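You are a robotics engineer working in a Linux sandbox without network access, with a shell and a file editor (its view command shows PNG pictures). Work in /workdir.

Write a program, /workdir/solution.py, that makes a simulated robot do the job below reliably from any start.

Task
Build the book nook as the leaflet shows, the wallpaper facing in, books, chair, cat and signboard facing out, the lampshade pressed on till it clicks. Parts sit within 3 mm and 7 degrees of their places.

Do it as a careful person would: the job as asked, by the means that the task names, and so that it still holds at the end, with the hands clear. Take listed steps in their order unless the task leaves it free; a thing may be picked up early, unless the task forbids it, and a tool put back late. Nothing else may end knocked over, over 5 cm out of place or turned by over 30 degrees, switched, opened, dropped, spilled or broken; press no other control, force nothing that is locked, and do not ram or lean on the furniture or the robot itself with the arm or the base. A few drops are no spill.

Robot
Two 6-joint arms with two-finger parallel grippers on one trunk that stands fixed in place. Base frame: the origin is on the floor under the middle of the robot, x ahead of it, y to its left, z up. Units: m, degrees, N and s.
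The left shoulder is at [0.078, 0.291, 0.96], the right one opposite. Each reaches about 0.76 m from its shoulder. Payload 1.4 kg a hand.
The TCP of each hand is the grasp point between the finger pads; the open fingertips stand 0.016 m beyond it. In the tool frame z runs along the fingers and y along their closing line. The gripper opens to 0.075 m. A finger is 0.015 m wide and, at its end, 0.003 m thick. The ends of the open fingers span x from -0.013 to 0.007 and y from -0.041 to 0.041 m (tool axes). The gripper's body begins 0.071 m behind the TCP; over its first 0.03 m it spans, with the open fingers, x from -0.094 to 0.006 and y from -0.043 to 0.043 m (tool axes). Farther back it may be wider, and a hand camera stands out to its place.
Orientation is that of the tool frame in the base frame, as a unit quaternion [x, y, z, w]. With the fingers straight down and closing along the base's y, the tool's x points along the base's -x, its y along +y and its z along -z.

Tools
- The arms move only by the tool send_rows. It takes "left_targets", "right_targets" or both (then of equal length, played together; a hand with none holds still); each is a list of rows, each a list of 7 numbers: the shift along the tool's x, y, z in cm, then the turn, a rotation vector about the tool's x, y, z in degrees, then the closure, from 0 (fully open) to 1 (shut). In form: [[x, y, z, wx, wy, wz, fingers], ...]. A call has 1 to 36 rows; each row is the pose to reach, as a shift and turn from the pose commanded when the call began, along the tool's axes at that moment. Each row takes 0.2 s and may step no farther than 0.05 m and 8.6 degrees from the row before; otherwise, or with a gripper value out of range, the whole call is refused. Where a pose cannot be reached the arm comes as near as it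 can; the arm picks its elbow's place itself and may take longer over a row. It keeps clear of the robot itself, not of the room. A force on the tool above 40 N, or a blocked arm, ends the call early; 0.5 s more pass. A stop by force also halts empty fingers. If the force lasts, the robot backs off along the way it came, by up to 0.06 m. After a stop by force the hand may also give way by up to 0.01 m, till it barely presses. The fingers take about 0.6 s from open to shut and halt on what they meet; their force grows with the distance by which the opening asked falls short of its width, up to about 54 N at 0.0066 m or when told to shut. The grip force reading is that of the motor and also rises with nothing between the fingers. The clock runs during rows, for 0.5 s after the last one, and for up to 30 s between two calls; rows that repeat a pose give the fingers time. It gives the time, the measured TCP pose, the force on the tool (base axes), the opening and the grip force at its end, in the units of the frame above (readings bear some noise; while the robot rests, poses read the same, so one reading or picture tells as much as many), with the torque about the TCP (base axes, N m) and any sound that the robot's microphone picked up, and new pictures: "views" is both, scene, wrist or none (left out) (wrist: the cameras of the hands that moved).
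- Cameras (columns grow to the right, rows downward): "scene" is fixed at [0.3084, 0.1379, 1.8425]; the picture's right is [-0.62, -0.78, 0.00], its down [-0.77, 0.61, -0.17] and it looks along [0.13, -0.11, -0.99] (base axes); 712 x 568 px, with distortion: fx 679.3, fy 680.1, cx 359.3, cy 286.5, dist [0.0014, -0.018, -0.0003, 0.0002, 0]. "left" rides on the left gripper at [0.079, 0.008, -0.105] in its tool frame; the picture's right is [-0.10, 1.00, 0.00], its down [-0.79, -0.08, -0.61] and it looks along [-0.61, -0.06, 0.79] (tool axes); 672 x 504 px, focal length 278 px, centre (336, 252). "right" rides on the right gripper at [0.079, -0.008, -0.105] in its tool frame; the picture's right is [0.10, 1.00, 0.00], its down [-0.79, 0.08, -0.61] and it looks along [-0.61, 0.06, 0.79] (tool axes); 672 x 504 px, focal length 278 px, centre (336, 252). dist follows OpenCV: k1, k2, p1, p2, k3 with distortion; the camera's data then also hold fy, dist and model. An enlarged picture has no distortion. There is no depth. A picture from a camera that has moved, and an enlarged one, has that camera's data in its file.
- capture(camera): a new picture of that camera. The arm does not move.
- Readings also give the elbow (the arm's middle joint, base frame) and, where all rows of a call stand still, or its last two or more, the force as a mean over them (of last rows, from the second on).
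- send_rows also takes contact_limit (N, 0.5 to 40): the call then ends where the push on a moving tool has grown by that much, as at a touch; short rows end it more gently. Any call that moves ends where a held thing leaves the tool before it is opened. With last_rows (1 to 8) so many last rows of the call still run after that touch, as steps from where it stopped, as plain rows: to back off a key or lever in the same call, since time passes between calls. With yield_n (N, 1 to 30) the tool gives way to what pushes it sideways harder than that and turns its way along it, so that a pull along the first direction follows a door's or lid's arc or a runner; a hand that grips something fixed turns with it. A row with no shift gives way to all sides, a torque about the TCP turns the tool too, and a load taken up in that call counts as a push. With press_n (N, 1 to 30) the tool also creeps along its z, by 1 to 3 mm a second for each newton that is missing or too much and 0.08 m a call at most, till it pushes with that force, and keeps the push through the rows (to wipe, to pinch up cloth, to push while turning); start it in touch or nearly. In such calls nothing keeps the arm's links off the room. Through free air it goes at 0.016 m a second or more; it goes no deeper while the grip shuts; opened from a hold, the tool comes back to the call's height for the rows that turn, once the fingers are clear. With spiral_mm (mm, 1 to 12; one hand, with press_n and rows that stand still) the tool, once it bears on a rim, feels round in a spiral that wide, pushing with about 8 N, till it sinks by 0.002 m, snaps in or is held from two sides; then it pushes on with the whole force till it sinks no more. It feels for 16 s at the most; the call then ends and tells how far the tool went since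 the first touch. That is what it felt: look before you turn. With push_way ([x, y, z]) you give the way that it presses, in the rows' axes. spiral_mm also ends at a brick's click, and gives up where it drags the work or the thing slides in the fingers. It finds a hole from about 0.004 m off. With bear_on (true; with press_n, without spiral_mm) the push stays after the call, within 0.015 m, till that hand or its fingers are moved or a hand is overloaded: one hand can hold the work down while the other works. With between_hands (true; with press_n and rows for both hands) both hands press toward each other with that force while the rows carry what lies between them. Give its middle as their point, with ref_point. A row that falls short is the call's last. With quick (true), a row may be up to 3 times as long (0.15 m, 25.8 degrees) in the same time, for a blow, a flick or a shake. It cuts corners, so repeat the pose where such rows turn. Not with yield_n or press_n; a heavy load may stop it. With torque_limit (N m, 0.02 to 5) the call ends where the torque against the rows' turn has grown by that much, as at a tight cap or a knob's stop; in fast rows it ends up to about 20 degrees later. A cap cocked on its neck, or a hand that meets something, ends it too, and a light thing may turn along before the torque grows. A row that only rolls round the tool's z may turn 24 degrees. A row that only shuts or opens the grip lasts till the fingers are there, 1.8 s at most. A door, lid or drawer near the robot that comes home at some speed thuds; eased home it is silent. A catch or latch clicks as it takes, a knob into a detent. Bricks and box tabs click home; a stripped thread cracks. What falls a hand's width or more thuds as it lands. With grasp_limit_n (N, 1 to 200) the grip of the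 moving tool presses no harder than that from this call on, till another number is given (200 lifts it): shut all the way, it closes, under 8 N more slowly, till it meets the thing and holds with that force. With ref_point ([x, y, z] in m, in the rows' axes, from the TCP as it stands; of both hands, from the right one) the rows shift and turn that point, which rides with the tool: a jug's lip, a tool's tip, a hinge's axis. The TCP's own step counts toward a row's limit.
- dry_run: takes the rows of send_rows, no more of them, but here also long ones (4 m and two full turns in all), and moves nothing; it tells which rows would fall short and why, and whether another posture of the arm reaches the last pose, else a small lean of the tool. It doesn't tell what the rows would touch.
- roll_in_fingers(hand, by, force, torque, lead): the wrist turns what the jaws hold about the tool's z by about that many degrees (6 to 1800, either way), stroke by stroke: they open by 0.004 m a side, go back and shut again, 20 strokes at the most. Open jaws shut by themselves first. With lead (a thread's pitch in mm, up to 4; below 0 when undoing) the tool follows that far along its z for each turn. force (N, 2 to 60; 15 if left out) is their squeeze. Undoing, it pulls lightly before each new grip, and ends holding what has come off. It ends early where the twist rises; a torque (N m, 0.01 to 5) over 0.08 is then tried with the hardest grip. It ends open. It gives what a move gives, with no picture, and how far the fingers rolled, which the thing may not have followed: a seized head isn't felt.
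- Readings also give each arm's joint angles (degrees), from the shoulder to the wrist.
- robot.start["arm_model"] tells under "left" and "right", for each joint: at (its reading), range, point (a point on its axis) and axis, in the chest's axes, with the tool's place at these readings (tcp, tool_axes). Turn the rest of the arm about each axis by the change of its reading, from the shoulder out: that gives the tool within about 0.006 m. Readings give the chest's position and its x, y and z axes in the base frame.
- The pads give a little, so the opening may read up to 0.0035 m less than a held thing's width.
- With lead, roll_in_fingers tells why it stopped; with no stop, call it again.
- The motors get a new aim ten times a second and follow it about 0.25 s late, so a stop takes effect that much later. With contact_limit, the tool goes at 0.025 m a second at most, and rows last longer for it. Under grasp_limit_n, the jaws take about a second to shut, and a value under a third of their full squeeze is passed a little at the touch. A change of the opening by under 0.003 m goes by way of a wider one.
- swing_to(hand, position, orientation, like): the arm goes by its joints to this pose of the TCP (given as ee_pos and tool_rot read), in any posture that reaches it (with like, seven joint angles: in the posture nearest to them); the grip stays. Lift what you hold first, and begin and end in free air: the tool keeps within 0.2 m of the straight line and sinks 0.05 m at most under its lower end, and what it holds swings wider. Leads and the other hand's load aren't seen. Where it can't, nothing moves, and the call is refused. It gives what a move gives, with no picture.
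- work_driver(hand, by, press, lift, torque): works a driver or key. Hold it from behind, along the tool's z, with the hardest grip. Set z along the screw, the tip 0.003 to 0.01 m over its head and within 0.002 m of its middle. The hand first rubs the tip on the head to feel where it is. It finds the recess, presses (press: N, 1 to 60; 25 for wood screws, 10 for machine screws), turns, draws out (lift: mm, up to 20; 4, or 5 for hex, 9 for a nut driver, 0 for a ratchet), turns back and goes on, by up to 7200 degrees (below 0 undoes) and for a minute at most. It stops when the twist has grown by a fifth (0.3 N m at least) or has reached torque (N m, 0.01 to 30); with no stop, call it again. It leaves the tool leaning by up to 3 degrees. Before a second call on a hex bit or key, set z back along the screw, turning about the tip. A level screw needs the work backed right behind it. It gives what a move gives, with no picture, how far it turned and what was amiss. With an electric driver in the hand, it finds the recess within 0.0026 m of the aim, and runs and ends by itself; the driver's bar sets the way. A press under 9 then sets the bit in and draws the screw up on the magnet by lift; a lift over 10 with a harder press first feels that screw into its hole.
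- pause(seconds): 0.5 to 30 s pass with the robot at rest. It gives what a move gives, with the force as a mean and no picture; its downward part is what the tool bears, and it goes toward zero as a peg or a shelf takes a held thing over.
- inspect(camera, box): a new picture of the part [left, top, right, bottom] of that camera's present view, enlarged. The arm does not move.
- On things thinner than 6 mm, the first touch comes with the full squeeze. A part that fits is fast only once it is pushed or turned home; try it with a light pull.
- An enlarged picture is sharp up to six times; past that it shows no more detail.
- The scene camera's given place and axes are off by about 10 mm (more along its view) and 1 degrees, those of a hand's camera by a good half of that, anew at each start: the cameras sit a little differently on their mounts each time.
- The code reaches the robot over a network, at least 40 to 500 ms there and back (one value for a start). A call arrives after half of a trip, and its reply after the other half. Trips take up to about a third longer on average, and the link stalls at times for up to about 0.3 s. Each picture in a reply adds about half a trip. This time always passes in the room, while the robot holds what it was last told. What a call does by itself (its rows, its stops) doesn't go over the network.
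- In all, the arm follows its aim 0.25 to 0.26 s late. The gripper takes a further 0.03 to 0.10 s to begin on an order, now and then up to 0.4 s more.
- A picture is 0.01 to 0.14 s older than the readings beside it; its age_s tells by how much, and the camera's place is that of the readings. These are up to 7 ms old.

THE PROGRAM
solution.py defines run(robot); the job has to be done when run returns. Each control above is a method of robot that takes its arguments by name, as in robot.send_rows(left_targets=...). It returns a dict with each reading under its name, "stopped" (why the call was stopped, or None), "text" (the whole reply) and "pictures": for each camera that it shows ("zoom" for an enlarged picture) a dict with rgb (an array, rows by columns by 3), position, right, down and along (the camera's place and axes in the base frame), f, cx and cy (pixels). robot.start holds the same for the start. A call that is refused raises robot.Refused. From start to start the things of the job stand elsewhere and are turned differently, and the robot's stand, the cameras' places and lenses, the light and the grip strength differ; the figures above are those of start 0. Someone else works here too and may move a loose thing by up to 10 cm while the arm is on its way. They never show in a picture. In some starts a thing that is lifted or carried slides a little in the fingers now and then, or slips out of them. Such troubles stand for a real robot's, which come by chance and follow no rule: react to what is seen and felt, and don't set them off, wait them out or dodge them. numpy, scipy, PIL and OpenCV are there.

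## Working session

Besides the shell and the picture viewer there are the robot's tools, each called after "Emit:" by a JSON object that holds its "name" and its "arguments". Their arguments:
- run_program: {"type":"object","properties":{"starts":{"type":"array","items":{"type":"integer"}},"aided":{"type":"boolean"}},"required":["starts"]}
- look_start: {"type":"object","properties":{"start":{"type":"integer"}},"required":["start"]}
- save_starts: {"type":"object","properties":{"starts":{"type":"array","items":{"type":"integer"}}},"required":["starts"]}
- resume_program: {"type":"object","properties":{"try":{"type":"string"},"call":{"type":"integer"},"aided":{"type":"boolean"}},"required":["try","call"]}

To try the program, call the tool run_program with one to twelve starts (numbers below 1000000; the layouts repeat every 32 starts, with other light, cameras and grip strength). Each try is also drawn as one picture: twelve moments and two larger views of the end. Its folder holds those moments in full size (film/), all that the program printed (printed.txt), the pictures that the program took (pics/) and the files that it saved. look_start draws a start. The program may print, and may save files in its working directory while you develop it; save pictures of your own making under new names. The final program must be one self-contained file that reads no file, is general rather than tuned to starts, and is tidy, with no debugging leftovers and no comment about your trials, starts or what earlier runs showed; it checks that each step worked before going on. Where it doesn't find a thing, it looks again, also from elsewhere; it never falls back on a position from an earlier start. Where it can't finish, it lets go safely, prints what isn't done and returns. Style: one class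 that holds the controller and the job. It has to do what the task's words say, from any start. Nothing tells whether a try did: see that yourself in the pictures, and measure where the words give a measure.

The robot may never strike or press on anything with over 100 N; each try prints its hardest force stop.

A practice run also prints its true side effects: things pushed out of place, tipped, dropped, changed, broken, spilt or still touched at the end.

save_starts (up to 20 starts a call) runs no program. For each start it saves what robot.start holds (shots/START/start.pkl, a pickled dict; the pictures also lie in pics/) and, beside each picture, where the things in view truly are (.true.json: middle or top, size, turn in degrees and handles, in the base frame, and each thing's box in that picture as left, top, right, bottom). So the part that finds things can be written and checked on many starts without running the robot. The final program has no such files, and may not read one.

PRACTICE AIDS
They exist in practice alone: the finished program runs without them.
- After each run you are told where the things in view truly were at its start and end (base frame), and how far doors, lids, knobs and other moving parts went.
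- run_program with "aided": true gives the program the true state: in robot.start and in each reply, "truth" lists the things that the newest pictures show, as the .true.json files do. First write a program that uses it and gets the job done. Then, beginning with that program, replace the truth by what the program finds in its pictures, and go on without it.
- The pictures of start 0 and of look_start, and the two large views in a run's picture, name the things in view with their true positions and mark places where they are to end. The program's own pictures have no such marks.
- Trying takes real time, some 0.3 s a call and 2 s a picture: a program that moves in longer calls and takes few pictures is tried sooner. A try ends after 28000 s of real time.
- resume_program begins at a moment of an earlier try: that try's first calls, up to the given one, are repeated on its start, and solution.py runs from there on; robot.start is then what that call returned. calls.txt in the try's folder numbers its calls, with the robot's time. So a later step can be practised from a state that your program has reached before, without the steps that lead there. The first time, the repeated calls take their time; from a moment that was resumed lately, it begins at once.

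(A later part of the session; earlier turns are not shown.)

```bash
cd /workdir && grep -n "teapot\|TROUBLE" runs/038_start27/log.txt | cut -c1-190 | sed -n 1,90p
```

```text
69:      fit p20 s teapot 0.86 n68 d [ 0.4 -0.1 -0.4 -0.   0.  37.3] sd [ 2.7  2.5  0.9  0.1  0.1 12.2] 0.0s
70:      fit p20 s teapot 0.88 n68 d [ 0.3 -0.3 -0.4 -0.   0.   7.5] sd [ 2.7  2.6  0.9  0.1  0.1 12.2] 0.0s
71:      fit p20 s teapot 0.90 n68 d [  0.1  -0.4  -0.4   0.    0.  -22.5] sd [ 2.6  2.7  0.9  0.1  0.1 12.2] 0.0s
72:      fit p20 s teapot 0.57 n75 d [-0.  -0.5 -0.2  0.   0.  -3.5] sd [ 2.5  2.7  0.9  0.1  0.1 12.2] 0.0s
73:      fit p20 s teapot 0.62 n75 d [-0.2 -0.4 -0.3  0.   0.  19.9] sd [ 2.6  2.7  0.9  0.1  0.1 12.2] 0.0s
74:      fit p20 s teapot 0.63 n71 d [-0.4 -0.3 -0.3  0.  -0.   3.2] sd [ 2.7  2.6  0.9  0.1  0.1 12.2] 0.0s
75:      fit p20 s teapot 0.66 n71 d [ -0.4   0.   -0.3   0.   -0.  -18.8] sd [ 2.7  2.5  0.9  0.1  0.1 12.2] 0.0s
76:      fit p20 s teapot 0.80 n76 d [-0.4  0.2 -0.3  0.  -0.  11.8] sd [ 2.7  2.6  0.9  0.1  0.1 12.2] 0.0s
77:      fit p20 s teapot 0.79 n76 d [ -0.2   0.3  -0.3   0.   -0.  -17.5] sd [ 2.6  2.7  0.9  0.1  0.1 12.2] 0.0s
78:      fit p20 s teapot 0.57 n72 d [-0.   0.5 -0.3 -0.  -0.  -6.8] sd [ 2.5  2.7  0.9  0.1  0.1 12.2] 0.0s
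79:      fit p20 s teapot 0.56 n72 d [ 0.3   0.41 -0.21 -0.01 -0.   -0.49] sd [ 2.6  2.7  0.9  0.1  0.1 12.2] 0.0s
80:      fit p20 s teapot 0.64 n69 d [ 0.5  0.2 -0.2 -0.   0.  -8.5] sd [ 2.7  2.6  0.9  0.1  0.1 12.2] 0.0s
81:    recognise teapot 1.5 [ 440.2 -299.   740.  -125.7]
82:      fit p20 s teapot 0.88 n68 d [-0.11  0.08 -0.36  0.    0.02  0.03] sd [ 2.7  2.6  0.9  0.1  0.1 12.2] 0.0s
136:> examine teapot t136 c65 cpu22
137:      fit p44 r teapot 0.54 n137 d [ 5.9  1.2 -0.2 -0.1  0.2 -5.4] sd [ 2.6  3.3  1.5  0.3  0.3 12.2] 0.1s
138:      fit p44 r teapot 0.56 n136 d [  5.2  -3.9   0.1  -0.    0.1 -21.5] sd [ 2.6  3.3  1.5  0.3  0.2 12.2] 0.0s
139:      fit p44 r teapot 0.37 n136 d [ 4.8 -3.6 -2.2 -0.3  0.1 -8.3] sd [ 2.9  3.   1.4  0.3  0.2 12.2] 0.1s
140:      fit p44 r teapot 0.39 n131 d [  3.4  -5.3  -3.5  -0.3   0.5 -18.7] sd [ 3.3  2.6  1.4  0.3  0.3 12.2] 0.1s
141:      fit p44 r teapot 0.53 n140 d [-0.4 -6.2 -4.1 -0.   0.7 23.1] sd [ 3.3  2.6  1.4  0.2  0.3 12.2] 0.1s
142:      fit p44 r teapot 0.41 n132 d [-3.5 -5.  -2.3  0.1  0.3 -9.6] sd [ 3.   2.9  1.4  0.2  0.3 12.2] 0.1s
143:      fit p44 r teapot 0.55 n140 d [ -5.6  -2.6  -3.8   0.6   0.3 -15.8] sd [ 2.6  3.3  1.4  0.3  0.3 12.2] 0.1s
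144:      fit p44 r teapot 0.36 n133 d [-6.1  0.4 -2.4  0.4 -0.1  6. ] sd [ 2.6  3.3  1.4  0.3  0.2 12.2] 0.1s
145:      fit p44 r teapot 0.52 n126 d [-5.2  3.3 -4.2  0.6 -0.5 -2.6] sd [ 2.9  3.   1.4  0.3  0.2 12.2] 0.0s
146:      fit p44 r teapot 0.59 n117 d [ -3.2   5.4  -4.6   0.3  -0.8 -17.4] sd [ 3.3  2.6  1.4  0.3  0.3 12.2] 0.0s
147:      fit p44 r teapot 0.62 n117 d [  0.    6.2  -4.5   0.   -0.8 -26.2] sd [ 3.3  2.6  1.4  0.2  0.3 12.2] 0.0s
148:      fit p44 r teapot 0.48 n128 d [ 6.4  2.3  0.7  0.   0.1 -7.8] sd [ 3.   2.9  1.4  0.2  0.3 12.2] 0.0s
149:    recognise teapot 1.07 [ 440.7 -317.   740.   147.1]
150:      fit p44 r teapot 0.62 n116 d [-2.9 -0.5 -4.   0.3 -0.5 -6.2] sd [ 3.3  2.5  1.4  0.3  0.3 12.2] 0.0s
173:!! TROUBLE the floor is not where it was t232 c102 p55
499:> take right teapot lean 0 head 315 skew 0 [ 443.  -316.1  739.9  140.9] t690 c356 cpu86
500:      fit p150 r teapot 0.59 n101 d [ 2.8 -0.1 -1.6  0.1 -0.4  0.6] sd [2.4 2.3 1.3 0.3 0.3 0.7] 0.0s
501:      fit p150 r teapot 0.57 n101 d [ 2.6  0.  -1.3  0.1 -0.3  1.2] sd [5.5 5.5 1.3 0.3 0.3 4.1] 0.0s
502:      fit p151 r teapot 0.55 n127 d [-0.8 -0.4  1.6 -0.1  0.2  0.3] sd [0.7 0.8 0.9 0.2 0.2 0.5] 0.0s
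503:      fit p152 r teapot 0.51 n113 d [-0.2 -0.1  0.8 -0.7 -0.5  1.3] sd [0.8 0.8 0.8 1.  1.  1. ] 0.0s
504:      fit p152 r teapot 0.62 n100 d [ 1.5 -1.4 -3.   1.7  1.5  4.6] sd [1.2 1.2 2.7 4.6 4.6 3.7] 0.0s
505:      fit p152 r teapot 0.56 n108 d [ 1.8 -1.7 -3.5 -1.5  1.5 -3.4] sd [1.2 1.2 6.1 4.6 4.6 3.7] 0.0s
506:> mount teapot gap 14.9 in hand [ -0.6  -0.2 -19.7   1.2   2.3  49.5] t704 c363 cpu86
509:      fit p153 r teapot 0.58 n54 d [-0.3  0.3  0.9  0.1 -0.1 -0.5] sd [0.7 0.6 1.3 0.7 0.6 0.5] 0.0s
510:      fit p153 r teapot 0.61 n52 d [-0.3  0.   1.2 -5.7 -1.3 -4.5] sd [1.1 1.2 2.9 4.8 4.2 3.6] 0.0s
511:      fit p153 r teapot 0.61 n52 d [-0.3  0.   1.2 -5.7 -1.3 -4.5] sd [1.1 1.2 6.2 4.8 4.2 3.6] 0.0s
512:    look p153 teapot before [ 0.9  0.1 22.3 -3.  -2.3  0.3] after [-0.7  1.  20.8 -2.6 -2.3  0.4] UNSEEN
513:    WATCH p153 teapot before [-0.7  1.  20.8 -2.6 -2.3  0.4] after [-0.7  1.  20.8 -2.6 -2.3  0.4]
516:      fit p154 r teapot 0.56 n56 d [-0.1  0.2  0.6 -0.   0.1 -0.2] sd [0.7 0.6 1.3 0.7 0.6 0.6] 0.0s
517:      fit p154 r teapot 0.59 n52 d [-0.3  0.3  1.  -0.2 -0.4 -1. ] sd [1.1 1.2 2.9 4.8 4.2 3.6] 0.0s
518:      fit p154 r teapot 0.56 n52 d [-0.   0.   0.9 -4.9 -2.2 -6.5] sd [1.1 1.2 6.2 4.8 4.2 3.6] 0.0s
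519:    look p154 teapot before [ 0.5  1.   9.5 -1.  -1.5  0.3] after [ 1.   1.   9.9 -1.1 -1.5  0.2] UNSEEN
523:      fit p155 r teapot 0.42 n57 d [ 0.13  0.03  0.26  0.03  0.03 -0.16] sd [0.7 0.6 1.3 0.7 0.6 0.6] 0.0s
524:      fit p155 r teapot 0.36 n58 d [ 0.1  0.1  0.6 -0.5 -1.5 -0.4] sd [1.1 1.2 2.9 4.8 4.2 3.6] 0.0s
525:      fit p155 r teapot 0.34 n42 d [ 1.3 -0.1 -1.1 -1.4  0.5 -2.8] sd [1.1 1.2 6.2 4.8 4.2 3.6] 0.0s
526:    look p155 teapot before [-0.4  0.6  0.4 -0.   0.1  0.1] after [-0.4  0.7 -0.1  0.1  0.1  0.1] UNSEEN
528:      fit p156 l teapot 0.00 n5 d [0. 0. 0. 0. 0. 0.] sd [1.2 1.4 2.  1.8 1.4 0.6] 0.0s
529:      fit p156 l teapot 0.00 n5 d [0. 0. 0. 0. 0. 0.] sd [4.3 5.  6.3 9.3 8.  1.2] 0.0s
530:    WATCH p156 teapot before [-0.4  0.7 -0.1  0.1  0.1  0.1] after [-0.4  0.7 -0.   0.1  0.1  0.1]
533:      fit p157 r teapot 0.45 n76 d [-0.2  0.2 -0.  -0.1 -0.  -1.1] sd [0.5 0.5 0.3 0.5 0.5 0.9] 0.0s
534:      fit p157 r teapot 0.46 n78 d [-1.1  0.9  0.8  1.1  2.5 -8.3] sd [3.  3.  3.  5.  5.  5.1] 0.0s
537:      fit p158 l teapot 0.47 n84 d [-0.   0.1 -0.  -0.1 -0.  -0.6] sd [0.5 0.5 0.2 0.5 0.5 0.9] 0.0s
538:      fit p158 l teapot 0.50 n84 d [ 0.1 -0.3  0.  -2.4  0.2 -3.4] sd [3.  3.  3.  5.  5.  5.1] 0.0s
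539:!! TROUBLE the teapot is not in its seat t754 c381 p158
540:    APPROVE p158 teapot False [ 0. -0.  0.  0.  0. -0.]
542:      fit p160 s teapot 0.41 n66 d [-0.3 -1.4  0.   0.  -0.  11.6] sd [ 2.5  3.   0.8  0.1  0.1 12.2] 0.0s
543:      fit p160 s teapot 0.54 n60 d [-0.4 -1.3 -0.  -0.  -0.   7.5] sd [ 2.7  2.8  0.8  0.1  0.1 12.2] 0.0s
544:      fit p160 s teapot 0.51 n53 d [-1.  -2.3 -0.   0.   0.  15.9] sd [ 2.9  2.6  0.8  0.1  0.1 12.2] 0.0s
545:      fit p160 s teapot 0.51 n52 d [-1.6  0.3 -0.  -0.  -0.  -0.1] sd [ 3.   2.5  0.8  0.1  0.1 12.2] 0.0s
546:      fit p160 s teapot 0.40 n67 d [-1.2  0.5 -0.  -0.   0.  37.8] sd [ 2.8  2.7  0.8  0.1  0.1 12.2] 0.0s
547:      fit p160 s teapot 0.35 n68 d [ 3.   0.3  0.  -0.  -0.  11.9] sd [ 2.6  2.9  0.8  0.1  0.1 12.2] 0.0s
548:      fit p160 s teapot 0.42 n72 d [ 0.1  1.1  0.   0.  -0.   5.7] sd [ 2.5  3.   0.8  0.1  0.1 12.2] 0.0s
549:      fit p160 s teapot 0.47 n73 d [ 2.5 -3.2 -0.1  0.   0.   2.8] sd [ 2.7  2.8  0.8  0.1  0.1 12.2] 0.0s
550:      fit p160 s teapot 0.39 n61 d [ 0.8 -3.4  0.  -0.   0.  23.3] sd [ 2.9  2.6  0.8  0.1  0.1 12.2] 0.0s
551:      fit p160 s teapot 0.49 n57 d [ 1.2 -0.1 -0.1  0.  -0.   1.4] sd [ 3.   2.5  0.8  0.1  0.1 12.2] 0.0s
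552:      fit p160 s teapot 0.41 n62 d [ -1.4  -1.4  -0.   -0.    0.  -29.7] sd [ 2.8  2.7  0.8  0.1  0.1 12.2] 0.0s
553:      fit p160 s teapot 0.34 n68 d [ 0.6 -1.5 -0.   0.  -0.  11.7] sd [ 2.6  2.9  0.8  0.1  0.1 12.2] 0.0s
554:    recognise teapot 0.791 [ 667.8 -210.   740.  -149.3]
555:      fit p161 s teapot 0.40 n31 d [-2.8 -2.2  0.   0.   0.   3.3] sd [ 3.1  2.6  0.8  0.1  0.1 12.2] 0.0s
556:      fit p161 s teapot 0.42 n27 d [ -2.5  -4.2   0.    0.    0.  -28.2] sd [ 2.8  3.   0.8  0.1  0.1 12.2] 0.0s
557:      fit p161 s teapot 0.54 n32 d [-4.  -2.2 -0.  -0.   0.  10.1] sd [ 2.5  3.2  0.8  0.1  0.1 12.2] 0.0s
558:      fit p161 s teapot 0.41 n33 d [-4.8  0.  -0.  -0.   0.  -3.9] sd [ 2.6  3.1  0.8  0.1  0.1 12.2] 0.0s
559:      fit p161 s teapot 0.41 n32 d [ -3.8   2.4  -0.    0.    0.  -16.8] sd [ 3.   2.8  0.8  0.1  0.1 12.2] 0.0s
560:      fit p161 s teapot 0.30 n46 d [-3.3  0.3  0.  -0.   0.  19.1] sd [ 3.2  2.5  0.8  0.1  0.1 12.2] 0.0s
561:      fit p161 s teapot 0.44 n35 d [ 3.3  1.7 -0.   0.   0.  -2.6] sd [ 3.1  2.6  0.8  0.1  0.1 12.2] 0.0s
562:      fit p161 s teapot 0.40 n34 d [  2.2   3.3  -0.    0.    0.  -10.5] sd [ 2.8  3.   0.8  0.1  0.1 12.2] 0.0s
563:      fit p161 s teapot 0.55 n37 d [ 4.2  2.2 -0.   0.   0.  17.6] sd [ 2.5  3.2  0.8  0.1  0.1 12.2] 0.0s
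564:      fit p161 s teapot 0.54 n35 d [ 4.7 -0.2 -0.   0.   0.  -2.1] sd [ 2.6  3.1  0.8  0.1  0.1 12.2] 0.0s
565:      fit p161 s teapot 0.34 n33 d [ 4.1 -2.4  0.   0.  -0.   8.4] sd [ 3.   2.8  0.8  0.1  0.1 12.2] 0.0s
566:      fit p161 s teapot 0.36 n36 d [ 3.3 -0.6  0.   0.   0.  21.8] sd [ 3.2  2.5  0.8  0.1  0.1 12.2] 0.0s
567:    recognise teapot 0.804 [ 838.7 -233.3  740.   125.8]
568:      fit p162 s teapot 0.44 n61 d [ 1.5 -1.   0.   0.   0.  -0.3] sd [ 3.   2.5  0.8  0.1  0.1 12.2] 0.0s
569:      fit p162 s teapot 0.43 n61 d [  0.9  -1.6   0.    0.    0.  -29.8] sd [ 2.8  2.7  0.8  0.1  0.1 12.2] 0.0s
570:      fit p162 s teapot 0.25 n68 d [ -3.5   8.4  -0.   -0.   -0.  -18.7] sd [ 2.6  2.9  0.8  0.1  0.1 12.2] 0.0s
571:      fit p162 s teapot 0.43 n60 d [-0.2  0.2 -0.  -0.   0.  15.7] sd [ 2.5  3.   0.8  0.1  0.1 12.2] 0.0s
```

```bash
cd /workdir && awk '/> mount clock wall/{f=1} f' runs/038_start29/log.txt | cut -c1-190 | sed -n 1,130p
```

```text
> mount clock wall gap 4.1 in hand [ -11.6   -0.2 -116.5  -11.6   -0.2 -179.5] t1032 c447 cpu91
      fit p180 l floor 0.81 n633 d [-2.2  0.3  1.8  0.2  0.2  0. ] sd [1.7 2.  1.3 0.3 0.2 0.3] 0.1s
      fit p180 l window wall 0.93 n267 d [-0.24  0.04 -0.06 -0.03 -0.   -0.1 ] sd [0.33 0.28 0.41 0.16 0.17 0.19] 0.0s
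      fit p180 l picture wall 0.86 n170 d [-0.1   0.14 -0.38  0.01  0.09  0.01] sd [0.42 0.26 0.33 0.14 0.18 0.13] 0.0s
      fit p180 l clock wall 0.99 n115 d [-0.23 -0.37 -0.27 -0.17  0.05  0.09] sd [0.4 0.5 0.4 0.3 0.2 0.3] 0.0s
    look p180 clock wall before [-0.2 11.4 25.1  0.2 -4.4  0.2] after [ 0.1 13.3 23.8  0.2 -4.5  0.2] 
      fit p181 l floor 0.81 n659 d [-0.2  0.6  0.8  0.1  0.  -0. ] sd [1.2 1.2 0.8 0.2 0.2 0.2] 0.1s
      fit p181 l window wall 0.88 n205 d [-0.09  0.1  -0.12  0.04 -0.03 -0.07] sd [0.28 0.24 0.34 0.12 0.14 0.15] 0.0s
      fit p181 l picture wall 0.85 n265 d [ 0.21  0.16 -0.38  0.04  0.04  0.02] sd [0.26 0.24 0.29 0.12 0.12 0.12] 0.0s
      fit p181 l clock wall 0.99 n115 d [-0.2   0.11 -0.35  0.12  0.02  0.08] sd [0.3 0.5 0.4 0.3 0.1 0.3] 0.0s
    look p181 clock wall before [ 0.1 -0.5 13.4 -5.5 -0.7 -0. ] after [ 0.8 -0.1 12.8 -5.4 -0.8  0.1] 
      fit p182 l floor 0.83 n645 d [ 1.9  0.2  0.2 -0.  -0.1 -0.2] sd [1.2 1.2 0.8 0.2 0.2 0.3] 0.1s
      fit p182 l window wall 0.92 n109 d [ 0.04 -0.05 -0.07  0.08 -0.15  0.28] sd [0.5 0.5 0.4 2.5 0.2 0.5] 0.0s
      fit p182 l picture wall 0.79 n197 d [-0.2  0.3 -0.6 -0.1 -0.1  0.4] sd [0.5 0.5 0.3 2.5 0.2 0.5] 0.0s
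      fit p182 l picture wall 0.80 n198 d [-0.2  0.4 -0.6 -0.  -0.1  0.4] sd [0.7 0.7 0.4 3.5 0.3 0.7] 0.0s
      fit p182 l clock wall 0.98 n113 d [-0.19 -0.28 -0.38 -0.11  0.02  0.02] sd [0.3 0.5 0.4 0.3 0.1 0.3] 0.0s
    look p182 clock wall before [ 0.3  2.  -0.1  0.5 -0.2 -0.3] after [ 0.26 -0.03 -0.29  0.25 -0.12 -0.03] 
  > let_go t1058 c458 cpu93
      fit p183 l floor 0.81 n660 d [-0.8 -0.7  0.5 -0.   0.1  0.1] sd [0.8 1.1 0.7 0.2 0.1 0.2] 0.1s
      fit p183 l window wall 0.95 n233 d [-0.03  0.15 -0.02  0.21 -0.05 -0.05] sd [0.34 0.34 0.37 0.32 0.17 0.25] 0.0s
      fit p183 l picture wall 0.87 n243 d [ 0.1  0.4 -0.5  0.1 -0.1  0. ] sd [0.27 0.3  0.32 0.21 0.15 0.21] 0.0s
      fit p183 l clock wall 0.98 n182 d [-0.07  0.02 -0.01  0.39  0.3  -0.02] sd [0.5 0.5 0.3 0.5 0.5 0.9] 0.0s
      fit p183 l clock wall 0.97 n182 d [-0.1   0.01 -0.05  0.01  0.04 -0.  ] sd [0.43 0.22 0.27 0.12 0.19 0.1 ] 0.0s
    APPROVE p183 clock wall True [-0.16  0.04 -0.01  0.39  0.33 -0.02]
> take left back beam lean 7.5 head 180 skew 0 [ 488.   488.9  739.9 -150.1] t1063 c461 cpu94
      fit p184 l back beam 0.98 n298 d [ 0.   1.8 -1.6  0.  -0.1 -0.2] sd [1.7 2.2 1.5 0.2 0.3 0.4] 0.0s
      fit p185 l back beam 0.95 n274 d [ 0.02  0.35 -0.36 -0.   -0.01  0.05] sd [0.5 0.8 0.5 0.2 0.1 0.1] 0.0s
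      fit p186 l back beam 0.97 n252 d [-0.04 -0.24 -0.09 -0.43 -0.04  0.18] sd [0.6 1.1 0.6 0.9 1.1 0.9] 0.1s
> mount back beam gap 22.9 in hand [  -0.8    0.2  -20.3  -12.3    0.7 -179.4] t1080 c469 cpu94
      fit p187 l floor 0.88 n348 d [-0.4 -0.2 -0.9 -0.1  0.1 -0. ] sd [1.9 1.9 1.3 0.3 0.2 0.3] 0.1s
      fit p187 l window wall 0.00 n0 d [0. 0. 0. 0. 0. 0.] sd [0.3 0.3 0.6 0.2 0.2 0.2] 0.0s
      fit p187 l window wall 0.00 n0 d [0. 0. 0. 0. 0. 0.] sd [0.6 0.6 0.6 2.5 0.3 0.5] 0.0s
      fit p187 l picture wall 0.89 n209 d [-0.  -0.1  0.8 -0.  -0.2  0. ] sd [0.3 0.3 0.5 0.2 0.2 0.2] 0.0s
      fit p187 l clock wall 0.98 n132 d [ 0.2  0.1  0.8 -0.1  0.1  0.1] sd [0.42 0.26 0.39 0.15 0.18 0.13] 0.0s
      fit p187 l back beam 0.90 n208 d [ 0.   0.   0.1 -0.2 -1.2  0. ] sd [0.3 0.2 0.4 0.8 0.3 0.1] 0.0s
      SLID back beam
    look p187 back beam before [-0.4  1.6 25.7 -0.1 -1.9  0. ] after [-0.   1.9 25.7 -0.7 -3.7  0. ] 
      fit p188 l floor 0.89 n360 d [-0.  -0.8 -0.7 -0.2 -0.  -0. ] sd [0.8 0.6 0.4 0.1 0.1 0.2] 0.1s
      fit p188 l window wall 1.00 n38 d [-0.07  0.04 -0.02 -0.05  0.02  0.07] sd [0.31 0.26 0.36 0.16 0.16 0.18] 0.0s
      fit p188 l picture wall 0.90 n177 d [-0.06  0.12 -0.03  0.06 -0.05  0.02] sd [0.24 0.24 0.32 0.13 0.12 0.15] 0.0s
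      fit p188 l clock wall 0.99 n126 d [ 0.11  0.03  0.4  -0.03  0.01 -0.04] sd [0.31 0.2  0.29 0.1  0.15 0.1 ] 0.0s
      fit p188 l back beam 0.82 n211 d [-0.03 -0.19 -0.24 -0.36 -0.2  -0.01] sd [0.4 0.2 0.5 1.3 0.3 0.1] 0.0s
      fit p188 l back beam 0.82 n212 d [-0.  -0.2 -0.5 -0.7 -0.4  0. ] sd [1.4 0.6 2.7 2.4 6.  3.6] 0.1s
      fit p188 l back beam 0.83 n211 d [-0.  -0.2 -0.8 -0.6 -0.5  0. ] sd [1.4 0.6 6.1 2.4 6.  3.6] 0.1s
    look p188 back beam before [-2.5 -0.6 17.3 -0.8 -4.5  0. ] after [-2.6 -0.2 17.6 -1.1 -4.7  0.1] 
      fit p189 l floor 0.90 n324 d [-0.8 -0.4 -0.7 -0.1  0.   0.1] sd [1.2 1.1 0.7 0.2 0.2 0.3] 0.1s
      fit p189 l window wall 1.00 n58 d [-0.02 -0.01 -0.04 -0.27 -0.03  0.25] sd [0.6 0.5 0.5 2.5 0.2 0.5] 0.0s
      fit p189 l picture wall 0.93 n176 d [ 0.2  0.7  0.2 -5.4 -0.3  0.4] sd [0.6 0.5 0.4 2.5 0.2 0.5] 0.1s
      fit p189 l clock wall 0.20 n193 d [ 0.4 -0.7 -0.1  2.3 -0.1  0.1] sd [0.5 0.5 0.4 2.5 0.2 0.5] 0.1s
      fit p189 l clock wall 0.26 n186 d [ 0.1 -0.4  0.1 -0.8  0.1 -0.4] sd [0.7 0.7 0.5 3.5 0.3 0.7] 0.1s
      fit p189 l back beam 0.79 n213 d [0.1 0.2 0.1 0.6 0.4 0.4] sd [0.4 0.2 0.4 0.9 0.3 0.1] 0.0s
      fit p189 l back beam 0.83 n200 d [0.2 0.3 1.4 1.4 1.9 0.5] sd [1.3 0.6 2.7 2.2 6.  3.6] 0.1s
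      fit p189 l back beam 0.83 n200 d [0.2 0.3 1.5 1.8 1.9 0.5] sd [1.3 0.6 6.1 2.2 6.  3.6] 0.1s
    look p189 back beam before [-7.6 -1.1 -0.4 -0.2  2.   0.1] after [-0.9 -0.5  0.2  0.4  2.4  0.2] 
  > let_go t1125 c483 cpu96
      fit p190 l floor 0.76 n483 d [-0.05 -0.12  0.09  0.04  0.04 -0.09] sd [0.7 0.8 0.5 0.1 0.1 0.2] 0.1s
      fit p190 l floor 0.78 n482 d [ 0.   -0.07  0.16  0.03  0.01 -0.19] sd [4.1 4.1 0.5 0.1 0.1 2. ] 0.2s
      fit p190 l window wall 0.99 n68 d [-0.37  0.06  0.23  0.01 -0.05  0.02] sd [0.5 0.5 0.4 0.3 0.2 0.2] 0.0s
      fit p190 l picture wall 0.28 n231 d [-0.5  -0.37 -0.25  0.06  0.03  0.21] sd [0.3  0.33 0.33 0.22 0.15 0.25] 0.0s
      fit p190 l picture wall 0.91 n243 d [ 0.1 -0.2  0.1  5.2 -0.  -0. ] sd [0.6 0.6 0.4 2.5 0.2 0.6] 0.0s
      fit p190 l clock wall 0.20 n155 d [ 0.3 -0.4  0.1  2.6 -0.1 -0.2] sd [0.5 0.5 0.4 2.5 0.2 0.5] 0.0s
      fit p190 l clock wall 0.21 n157 d [ 0.2 -0.6  0.1  2.6 -0.1 -0.2] sd [0.7 0.7 0.4 3.5 0.3 0.7] 0.0s
      fit p190 l back beam 0.48 n289 d [ 0.05 -0.05  0.06  0.04  0.04 -0.22] sd [0.5 0.5 0.3 0.5 0.5 0.9] 0.1s
      fit p190 l back beam 0.78 n248 d [-0.1  1.2 -7.   5.3 11.  -0.4] sd [3.  3.  3.  5.  5.  5.1] 0.1s
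      fit p191 r floor 0.31 n207 d [-3.5  4.6  0.3  0.2  0.4 -0.1] sd [2.1 2.  1.6 0.2 0.3 0.3] 0.1s
      fit p191 r floor 0.39 n231 d [-5.4  5.6  2.6 -0.2  0.4 -0. ] sd [4.5 4.5 1.6 0.2 0.3 2. ] 0.1s
      fit p191 r window wall 0.92 n190 d [-0.4 -0.5  1.   0.1  0.1  0. ] sd [2.1 2.1 1.5 0.3 0.4 0.3] 0.0s
      fit p191 r picture wall 0.81 n143 d [-0.2  -0.33 -0.3   0.12  0.16  0.01] sd [0.5 0.5 0.5 0.2 0.2 0.3] 0.0s
      fit p191 r clock wall 0.95 n146 d [ 0.7 -0.8  0.5 -4.5 -0.4  0. ] sd [0.6 0.6 0.4 2.5 0.2 0.5] 0.0s
      fit p191 r floor 0.60 n380 d [ 0.14 -0.02 -0.07 -0.01 -0.03 -0.04] sd [0.26 0.31 0.26 0.11 0.1  0.13] 0.1s
      fit p191 r floor 0.60 n385 d [ 0.16 -0.01 -0.06 -0.   -0.03 -0.11] sd [4.  4.  0.3 0.1 0.1 2. ] 0.1s
      fit p191 r back beam 0.32 n408 d [ 0.7  0.7 -0.   0.  -0.5  0.8] sd [0.5 0.5 0.3 0.5 0.5 0.9] 0.1s
      fit p191 r back beam 0.24 n301 d [ 0.  -0.7 -4.2 -7.1  0.2  0.6] sd [3.  3.  3.  5.  5.  5.1] 0.1s
!! TROUBLE the back beam is not in its seat t1150 c490 p191
    APPROVE p191 back beam False [-4.6 -0.1  0.  -0.   0.   0. ]
> review t1153 c491 cpu98
  > explore ['back beam'] t1164 c494 cpu99
!! TROUBLE the back beam cannot be found t1234 c512 p200
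> review t1237 c513 cpu103
  > explore ['back beam'] t1242 c515 cpu103
!! TROUBLE the back beam cannot be found t1321 c535 p209
> review t1324 c536 cpu107
  > explore ['back beam'] t1332 c538 cpu108
      fit p215 r back beam 0.07 n123 d [ 6.4 13.   0.1 -0.   0.   2.2] sd [8.4 9.9 3.4 0.2 0.3 3.7] 0.0s
    recognise back beam 0.218 [612.8 218.5 740.  173. ]
      fit p216 r back beam 0.08 n131 d [-5.  -5.4 -1.1 -0.   0.1 -2.9] sd [10.7  7.7  3.5  0.2  0.3  3.7] 0.0s
    recognise back beam 0.242 [633.5 216.  740.    8.1]
      fit p217 r back beam 0.08 n166 d [-1.9 -9.2  1.1  0.  -0.1  3. ] sd [10.3  8.4  3.5  0.2  0.3  3.7] 0.0s
    recognise back beam 0.249 [650.5 216.6 740.    7.9]
      fit p215 r back beam 0.08 n134 d [-3.7 -5.4 -2.3  0.1 -0.2 -6.1] sd [8.5 9.5 3.3 0.2 0.3 3.7] 0.0s
      fit p215 r back beam 0.30 n74 d [32.   9.2 -0.7  0.  -0.1  2.5] sd [9.9 7.9 3.3 0.2 0.3 3.7] 0.0s
      fit p215 r back beam 0.28 n73 d [ 29.4   0.4  -2.    0.   -0.2 -10.1] sd [11.   6.4  3.3  0.2  0.3  3.7] 0.0s
      fit p215 r back beam 0.41 n66 d [35.9  4.   0.1 -0.  -0.  -6. ] sd [11.5  5.5  3.3  0.2  0.3  3.7] 0.0s
      fit p215 r back beam 0.06 n83 d [-1.  10.5  1.9  0.   0.2 -2.6] sd [11.4  5.7  3.3  0.2  0.3  3.7] 0.0s
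      fit p215 r back beam 0.08 n133 d [-7.9  9.5  1.5  0.1  0.1 -6.7] sd [10.7  6.9  3.3  0.3  0.3  3.7] 0.0s
      fit p215 r back beam 0.01 n149 d [ 11.8 -11.3  -0.5  -0.   -0.    0.2] sd [9.5 8.5 3.3 0.3 0.2 3.7] 0.1s
      fit p215 r back beam 0.03 n149 d [ 17.9 -11.2   1.9   0.1   0.1  -1.2] sd [7.9 9.9 3.3 0.3 0.2 3.7] 0.1s
      fit p215 r back beam 0.04 n83 d [  6.4 -22.1   0.5   0.    0.   -2.6] sd [ 6.4 10.9  3.3  0.3  0.2  3.7] 0.1s
      fit p215 r back beam 0.03 n74 d [  1.  -34.3   0.7   0.1   0.   -4. ] sd [ 5.5 11.4  3.3  0.3  0.2  3.7] 0.0s
      fit p215 r back beam 0.02 n94 d [ -4.9 -28.7   0.5   0.    0.   -3.5] sd [ 5.7 11.3  3.2  0.3  0.2  3.7] 0.0s
      fit p215 r back beam 0.09 n161 d [-0.3  7.   1.5  0.1 -0.  -2.6] sd [ 6.9 10.6  3.2  0.3  0.3  3.7] 0.0s
      fit p215 r back beam 0.06 n128 d [ 1.3  1.6 -1.4 -0.1  0.1 -0.4] sd [8.4 9.4 3.2 0.2 0.3 3.7] 0.0s
      fit p215 r back beam 0.16 n87 d [-17.   -3.9  -1.   -0.    0.1  -2.9] sd [9.9 7.9 3.2 0.2 0.3 3.7] 0.0s
      fit p215 r back beam 0.42 n66 d [-34.3 -10.7   0.6   0.1  -0.    7. ] sd [10.9  6.4  3.2  0.2  0.3  3.7] 0.0s
      fit p215 r back beam 0.41 n66 d [-34.4  -3.9  -0.4   0.1   0.   -6.1] sd [11.4  5.5  3.2  0.2  0.3  3.7] 0.0s
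      fit p215 r back beam 0.04 n80 d [-2.1  2.9  0.6 -0.  -0.  -3.4] sd [11.3  5.7  3.2  0.2  0.3  3.7] 0.0s
      fit p215 r back beam 0.05 n110 d [-5.3 10.1  0.4 -0.  -0.   2. ] sd [10.6  6.9  3.2  0.3  0.3  3.7] 0.0s
      fit p215 r back beam 0.02 n140 d [-17.   11.2   1.5  -0.1  -0.1  -2.4] sd [9.4 8.4 3.2 0.3 0.2 3.7] 0.0s
      fit p215 r back beam 0.03 n153 d [-17.1  10.3   1.1  -0.1  -0.1  -0.9] sd [7.9 9.8 3.2 0.3 0.2 3.7] 0.1s
      fit p215 r back beam 0.02 n97 d [-6.1 20.4 -0.6  0.1 -0.  -2.3] sd [ 6.4 10.9  3.2  0.3  0.2  3.7] 0.1s
      fit p215 r back beam 0.03 n79 d [-1.  30.7 -1.5  0.1 -0.  -3.4] sd [ 5.5 11.4  3.2  0.3  0.2  3.7] 0.0s
      fit p215 r back beam 0.03 n94 d [ 2.9 16.7  0.5 -0.   0.  -1.8] sd [ 5.7 11.3  3.2  0.3  0.2  3.7] 0.0s
      fit p215 r back beam 0.08 n161 d [-0.6 -6.6  1.7 -0.1  0.1 -2.9] sd [ 6.9 10.6  3.1  0.3  0.3  3.7] 0.0s
    recognise back beam 0.66 [586.1 195.8 740.   30. ]
      fit p220 l back beam 0.12 n116 d [ 6.8  4.5 -0.1  0.  -0.   4.1] sd [6.5 5.9 2.6 0.2 0.3 3.7] 0.1s
    recognise back beam 0.24 [562.4  35.6 740.  137.5]
      fit p220 l back beam 0.16 n104 d [ 0.4  1.6 -0.1  0.  -0.   5.2] sd [6.5 5.8 2.6 0.2 0.3 3.7] 0.0s
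      fit p220 l back beam 0.16 n83 d [ 9.8  3.4 -2.8  0.1 -0.3  3.9] sd [6.8 5.5 2.6 0.2 0.3 3.7] 0.0s
      fit p220 l back beam 0.13 n123 d [-5.7  1.9 -0.4 -0.  -0.   2.5] sd [6.9 5.4 2.6 0.2 0.3 3.7] 0.0s
      fit p220 l back beam 0.13 n177 d [-2.   2.6  2.1  0.1  0.2  3.2] sd [6.8 5.5 2.6 0.2 0.3 3.7] 0.0s
      fit p220 l back beam 0.17 n186 d [-1.5  1.2 -0.6 -0.  -0.1 -0.1] sd [6.5 5.8 2.6 0.3 0.3 3.7] 0.0s
      fit p220 l back beam 0.09 n207 d [-1.1 -1.4 -0.1  0.  -0.  -2.6] sd [6.2 6.1 2.6 0.3 0.3 3.7] 0.1s
      fit p220 l back beam 0.10 n262 d [-2.1 -5.3  0.2  0.   0.  -2.7] sd [5.8 6.5 2.6 0.3 0.2 3.7] 0.1s
      fit p220 l back beam 0.09 n285 d [-7.3 -3.1 -0.9 -0.1  0.  -8. ] sd [5.5 6.8 2.6 0.3 0.2 3.7] 0.1s
      fit p220 l back beam 0.06 n266 d [-1.  -4.7  0.7  0.1 -0.   3.4] sd [5.4 6.9 2.6 0.3 0.2 3.7] 0.1s
      fit p220 l back beam 0.10 n142 d [-0.9 -8.1 -0.1 -0.  -0.  16.8] sd [5.5 6.8 2.6 0.3 0.2 3.7] 0.1s
      fit p220 l back beam 0.24 n227 d [-6.2 -1.7  8.   0.8 -0.5  8.4] sd [5.8 6.5 2.6 0.3 0.3 3.7] 0.1s
      fit p220 l back beam 0.14 n72 d [-3.3 -7.7 -0.7 -0.1  0.1  6.2] sd [6.1 6.2 2.6 0.3 0.3 3.7] 0.1s
      fit p220 l back beam 0.17 n97 d [-7.7 -0.8 -1.2 -0.1  0.1  5.1] sd [6.5 5.8 2.6 0.2 0.3 3.7] 0.0s
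      fit p220 l back beam 0.13 n110 d [ 0.9 -1.5  0.1  0.  -0.   1.6] sd [6.8 5.5 2.6 0.2 0.3 3.7] 0.0s
```

```bash
cd /workdir && python3 tmp/p.py 038 27/44 27/150 27/152 27/157 && cp tmp/a.png tmp/a27.png && python3 tmp/p.py 038 29/187 29/188 29/189 29/190 && cp tmp/a.png tmp/a29.png; grep -n "def " src/job.py
```

```text
21:    def __init__(self, text, lost=None):
31:    def __init__(self, robot):
44:    def send(self, arm, aims, closure=None):
61:    def swing(self, arm, aim):
66:    def play(self, arm, angles, closure=None):
76:    def go(self, arm, target, step=0.012):
85:    def follow(self, arm, states, closure=None):
92:    def press(self, arm, stations, point, step, yielding=-UP, onward=False):
114:    def relax(self, arm):
119:    def set_gap(self, arm, gap):
124:    def bodies(self, without=()):
127:    def with_load(self, thing):
130:    def wobbly(self, board):
135:    def free_arms(self):
138:    def obstacles(self, arm):
142:    def limbs(self, eye):
147:    def picture(self, eye, points=None, rim=12):
163:    def expected(self, eye, thing):
168:    def outline(self, eye, *things):
177:    def fit(self, eye, view, thing, more=np.zeros(6), apart=()):
185:    def colour(self, eye, view, thing, motion):
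191:    def accept(self, eye, view, thing, fit, slides=()):
202:    def match(self, eye, view, thing, wider, enough, apart=()):
217:    def see(self, eye, view, thing, *wider, enough=0.6):
225:    def bearing(self, eye, thing, at):
233:    def assume(self, eye, thing, at):
238:    def recognise(self, eye, view, thing, at, trust=0.0, mistakes=None):
255:    def find(self, thing, eye, view):
276:    def survey(self):
287:    def see_fingers(self, arm):
298:    def viewpoints(self, arm, middle, ground):
307:    def shown(self, arm, poses, points, room):
316:    def calibrate(self, arm):
335:    def glimpse(self, eye, view, thing):
346:    def face(self, part):
364:    def examine(self, part):
380:    def review(self):
396:    def explore(self, missing, view):
420:    def get_to_know(self):
445:    def seat(self, part):
452:    def nook(self, part, site):
457:    def outlook(self, part, site):
461:    def slack(self, part):
465:    def hold_costs(self, part, at, others, taking=True, reach=True):
476:    def take_cost(self, part):
479:    def transfer(self, part, at, others, skewed=False):
487:    def reach_table(self, kind, places, some, path=LIFT):
495:    def slide_costs(self, handle, goals, others):
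501:    def lane(self, board, goal):
505:    def in_lane(self, site):
512:    def berths(self, homeward, others):
535:    def wall_costs(self, wall, berths, puts):
541:    def handles(self):
546:    def haul(self, board, handles, goal):
558:    def seat_costs(self, part, sites, urgent):
565:    def choose_site(self):
581:        def estimate(part):
585:        def among_all(parts, k):
609:    def choose_berth(self, first, site, tries=8, urgent=False):
616:        def exact(part, k):
632:    def spots(self, part):
651:    def choose_spot(self, part):
658:        def total(first, second):
674:    def easiest(self, arm, places, extra=0.0):
684:    def hand_cloud(self, arm, gap):
690:    def push(self, arm, thing, stations, point=(0, 0, 0), step=0.003, **manner):
695:    def travel(self, arm, target, gap=None):
700:    def way(self, arm, goal, gap):
704:    def move(self, arm, goal, gap=None):
712:    def park(self, *arms):
719:    def glance(self, arm, thing, *wider):
726:    def sight(self, arm, thing):
730:    def see_held(self, arm, view, part):
742:    def look(self, arm, part):
753:    def watch(self, part):
763:    def rise(self, tool, thing):
767:    def take(self, arm, thing, k):
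792:    def square_up(self, arm, thing, grip):
805:    def lift(self, arm, part):
809:    def let_go(self, arm, parent):
816:    def set_down(self, arm, spots, costs):
829:    def hindrance(self, part):
842:    def bring_out(self, part, limit=np.inf, waiting=()):
852:    def stow(self, part, spot):
860:    def slide(self, board, handles, goal):
885:    def drag(self, arm, board, goal):
903:    def above(self, arm, place, height):
907:    def line_up(self, arm, part, place, height):
918:    def onto_pegs(self, arm, part, seat):
923:    def into_slots(self, arm, part, seat):
927:        def at(*where):
930:        def push(*stations, **manner):
944:    def onto_tabs(self, arm, part, seat):
952:        def at(inward, height, slant):
971:    def click(self, arm):
983:    def short_of(self, arm, part, seat):
988:    def insert(self, arm, part, seat):
1015:    def stands(self, part):
1019:    def mount(self, arm, part):
1029:    def put_back(self, arm):
1038:    def put_aside(self, arm):
1044:    def right(self, wall):
1062:    def approve(self, arm, part):
1083:    def prepare(self):
1102:    def provide(self, part, urgent):
1113:    def shift_rack(self, part):
1123:    def shift_nook(self):
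1130:    def askew(self):
1134:    def step(self):
1165:    def recover(self):
1176:    def work(self):
1192:    def finish(self):
1203:    def build(self):
1212:def run(robot):
```

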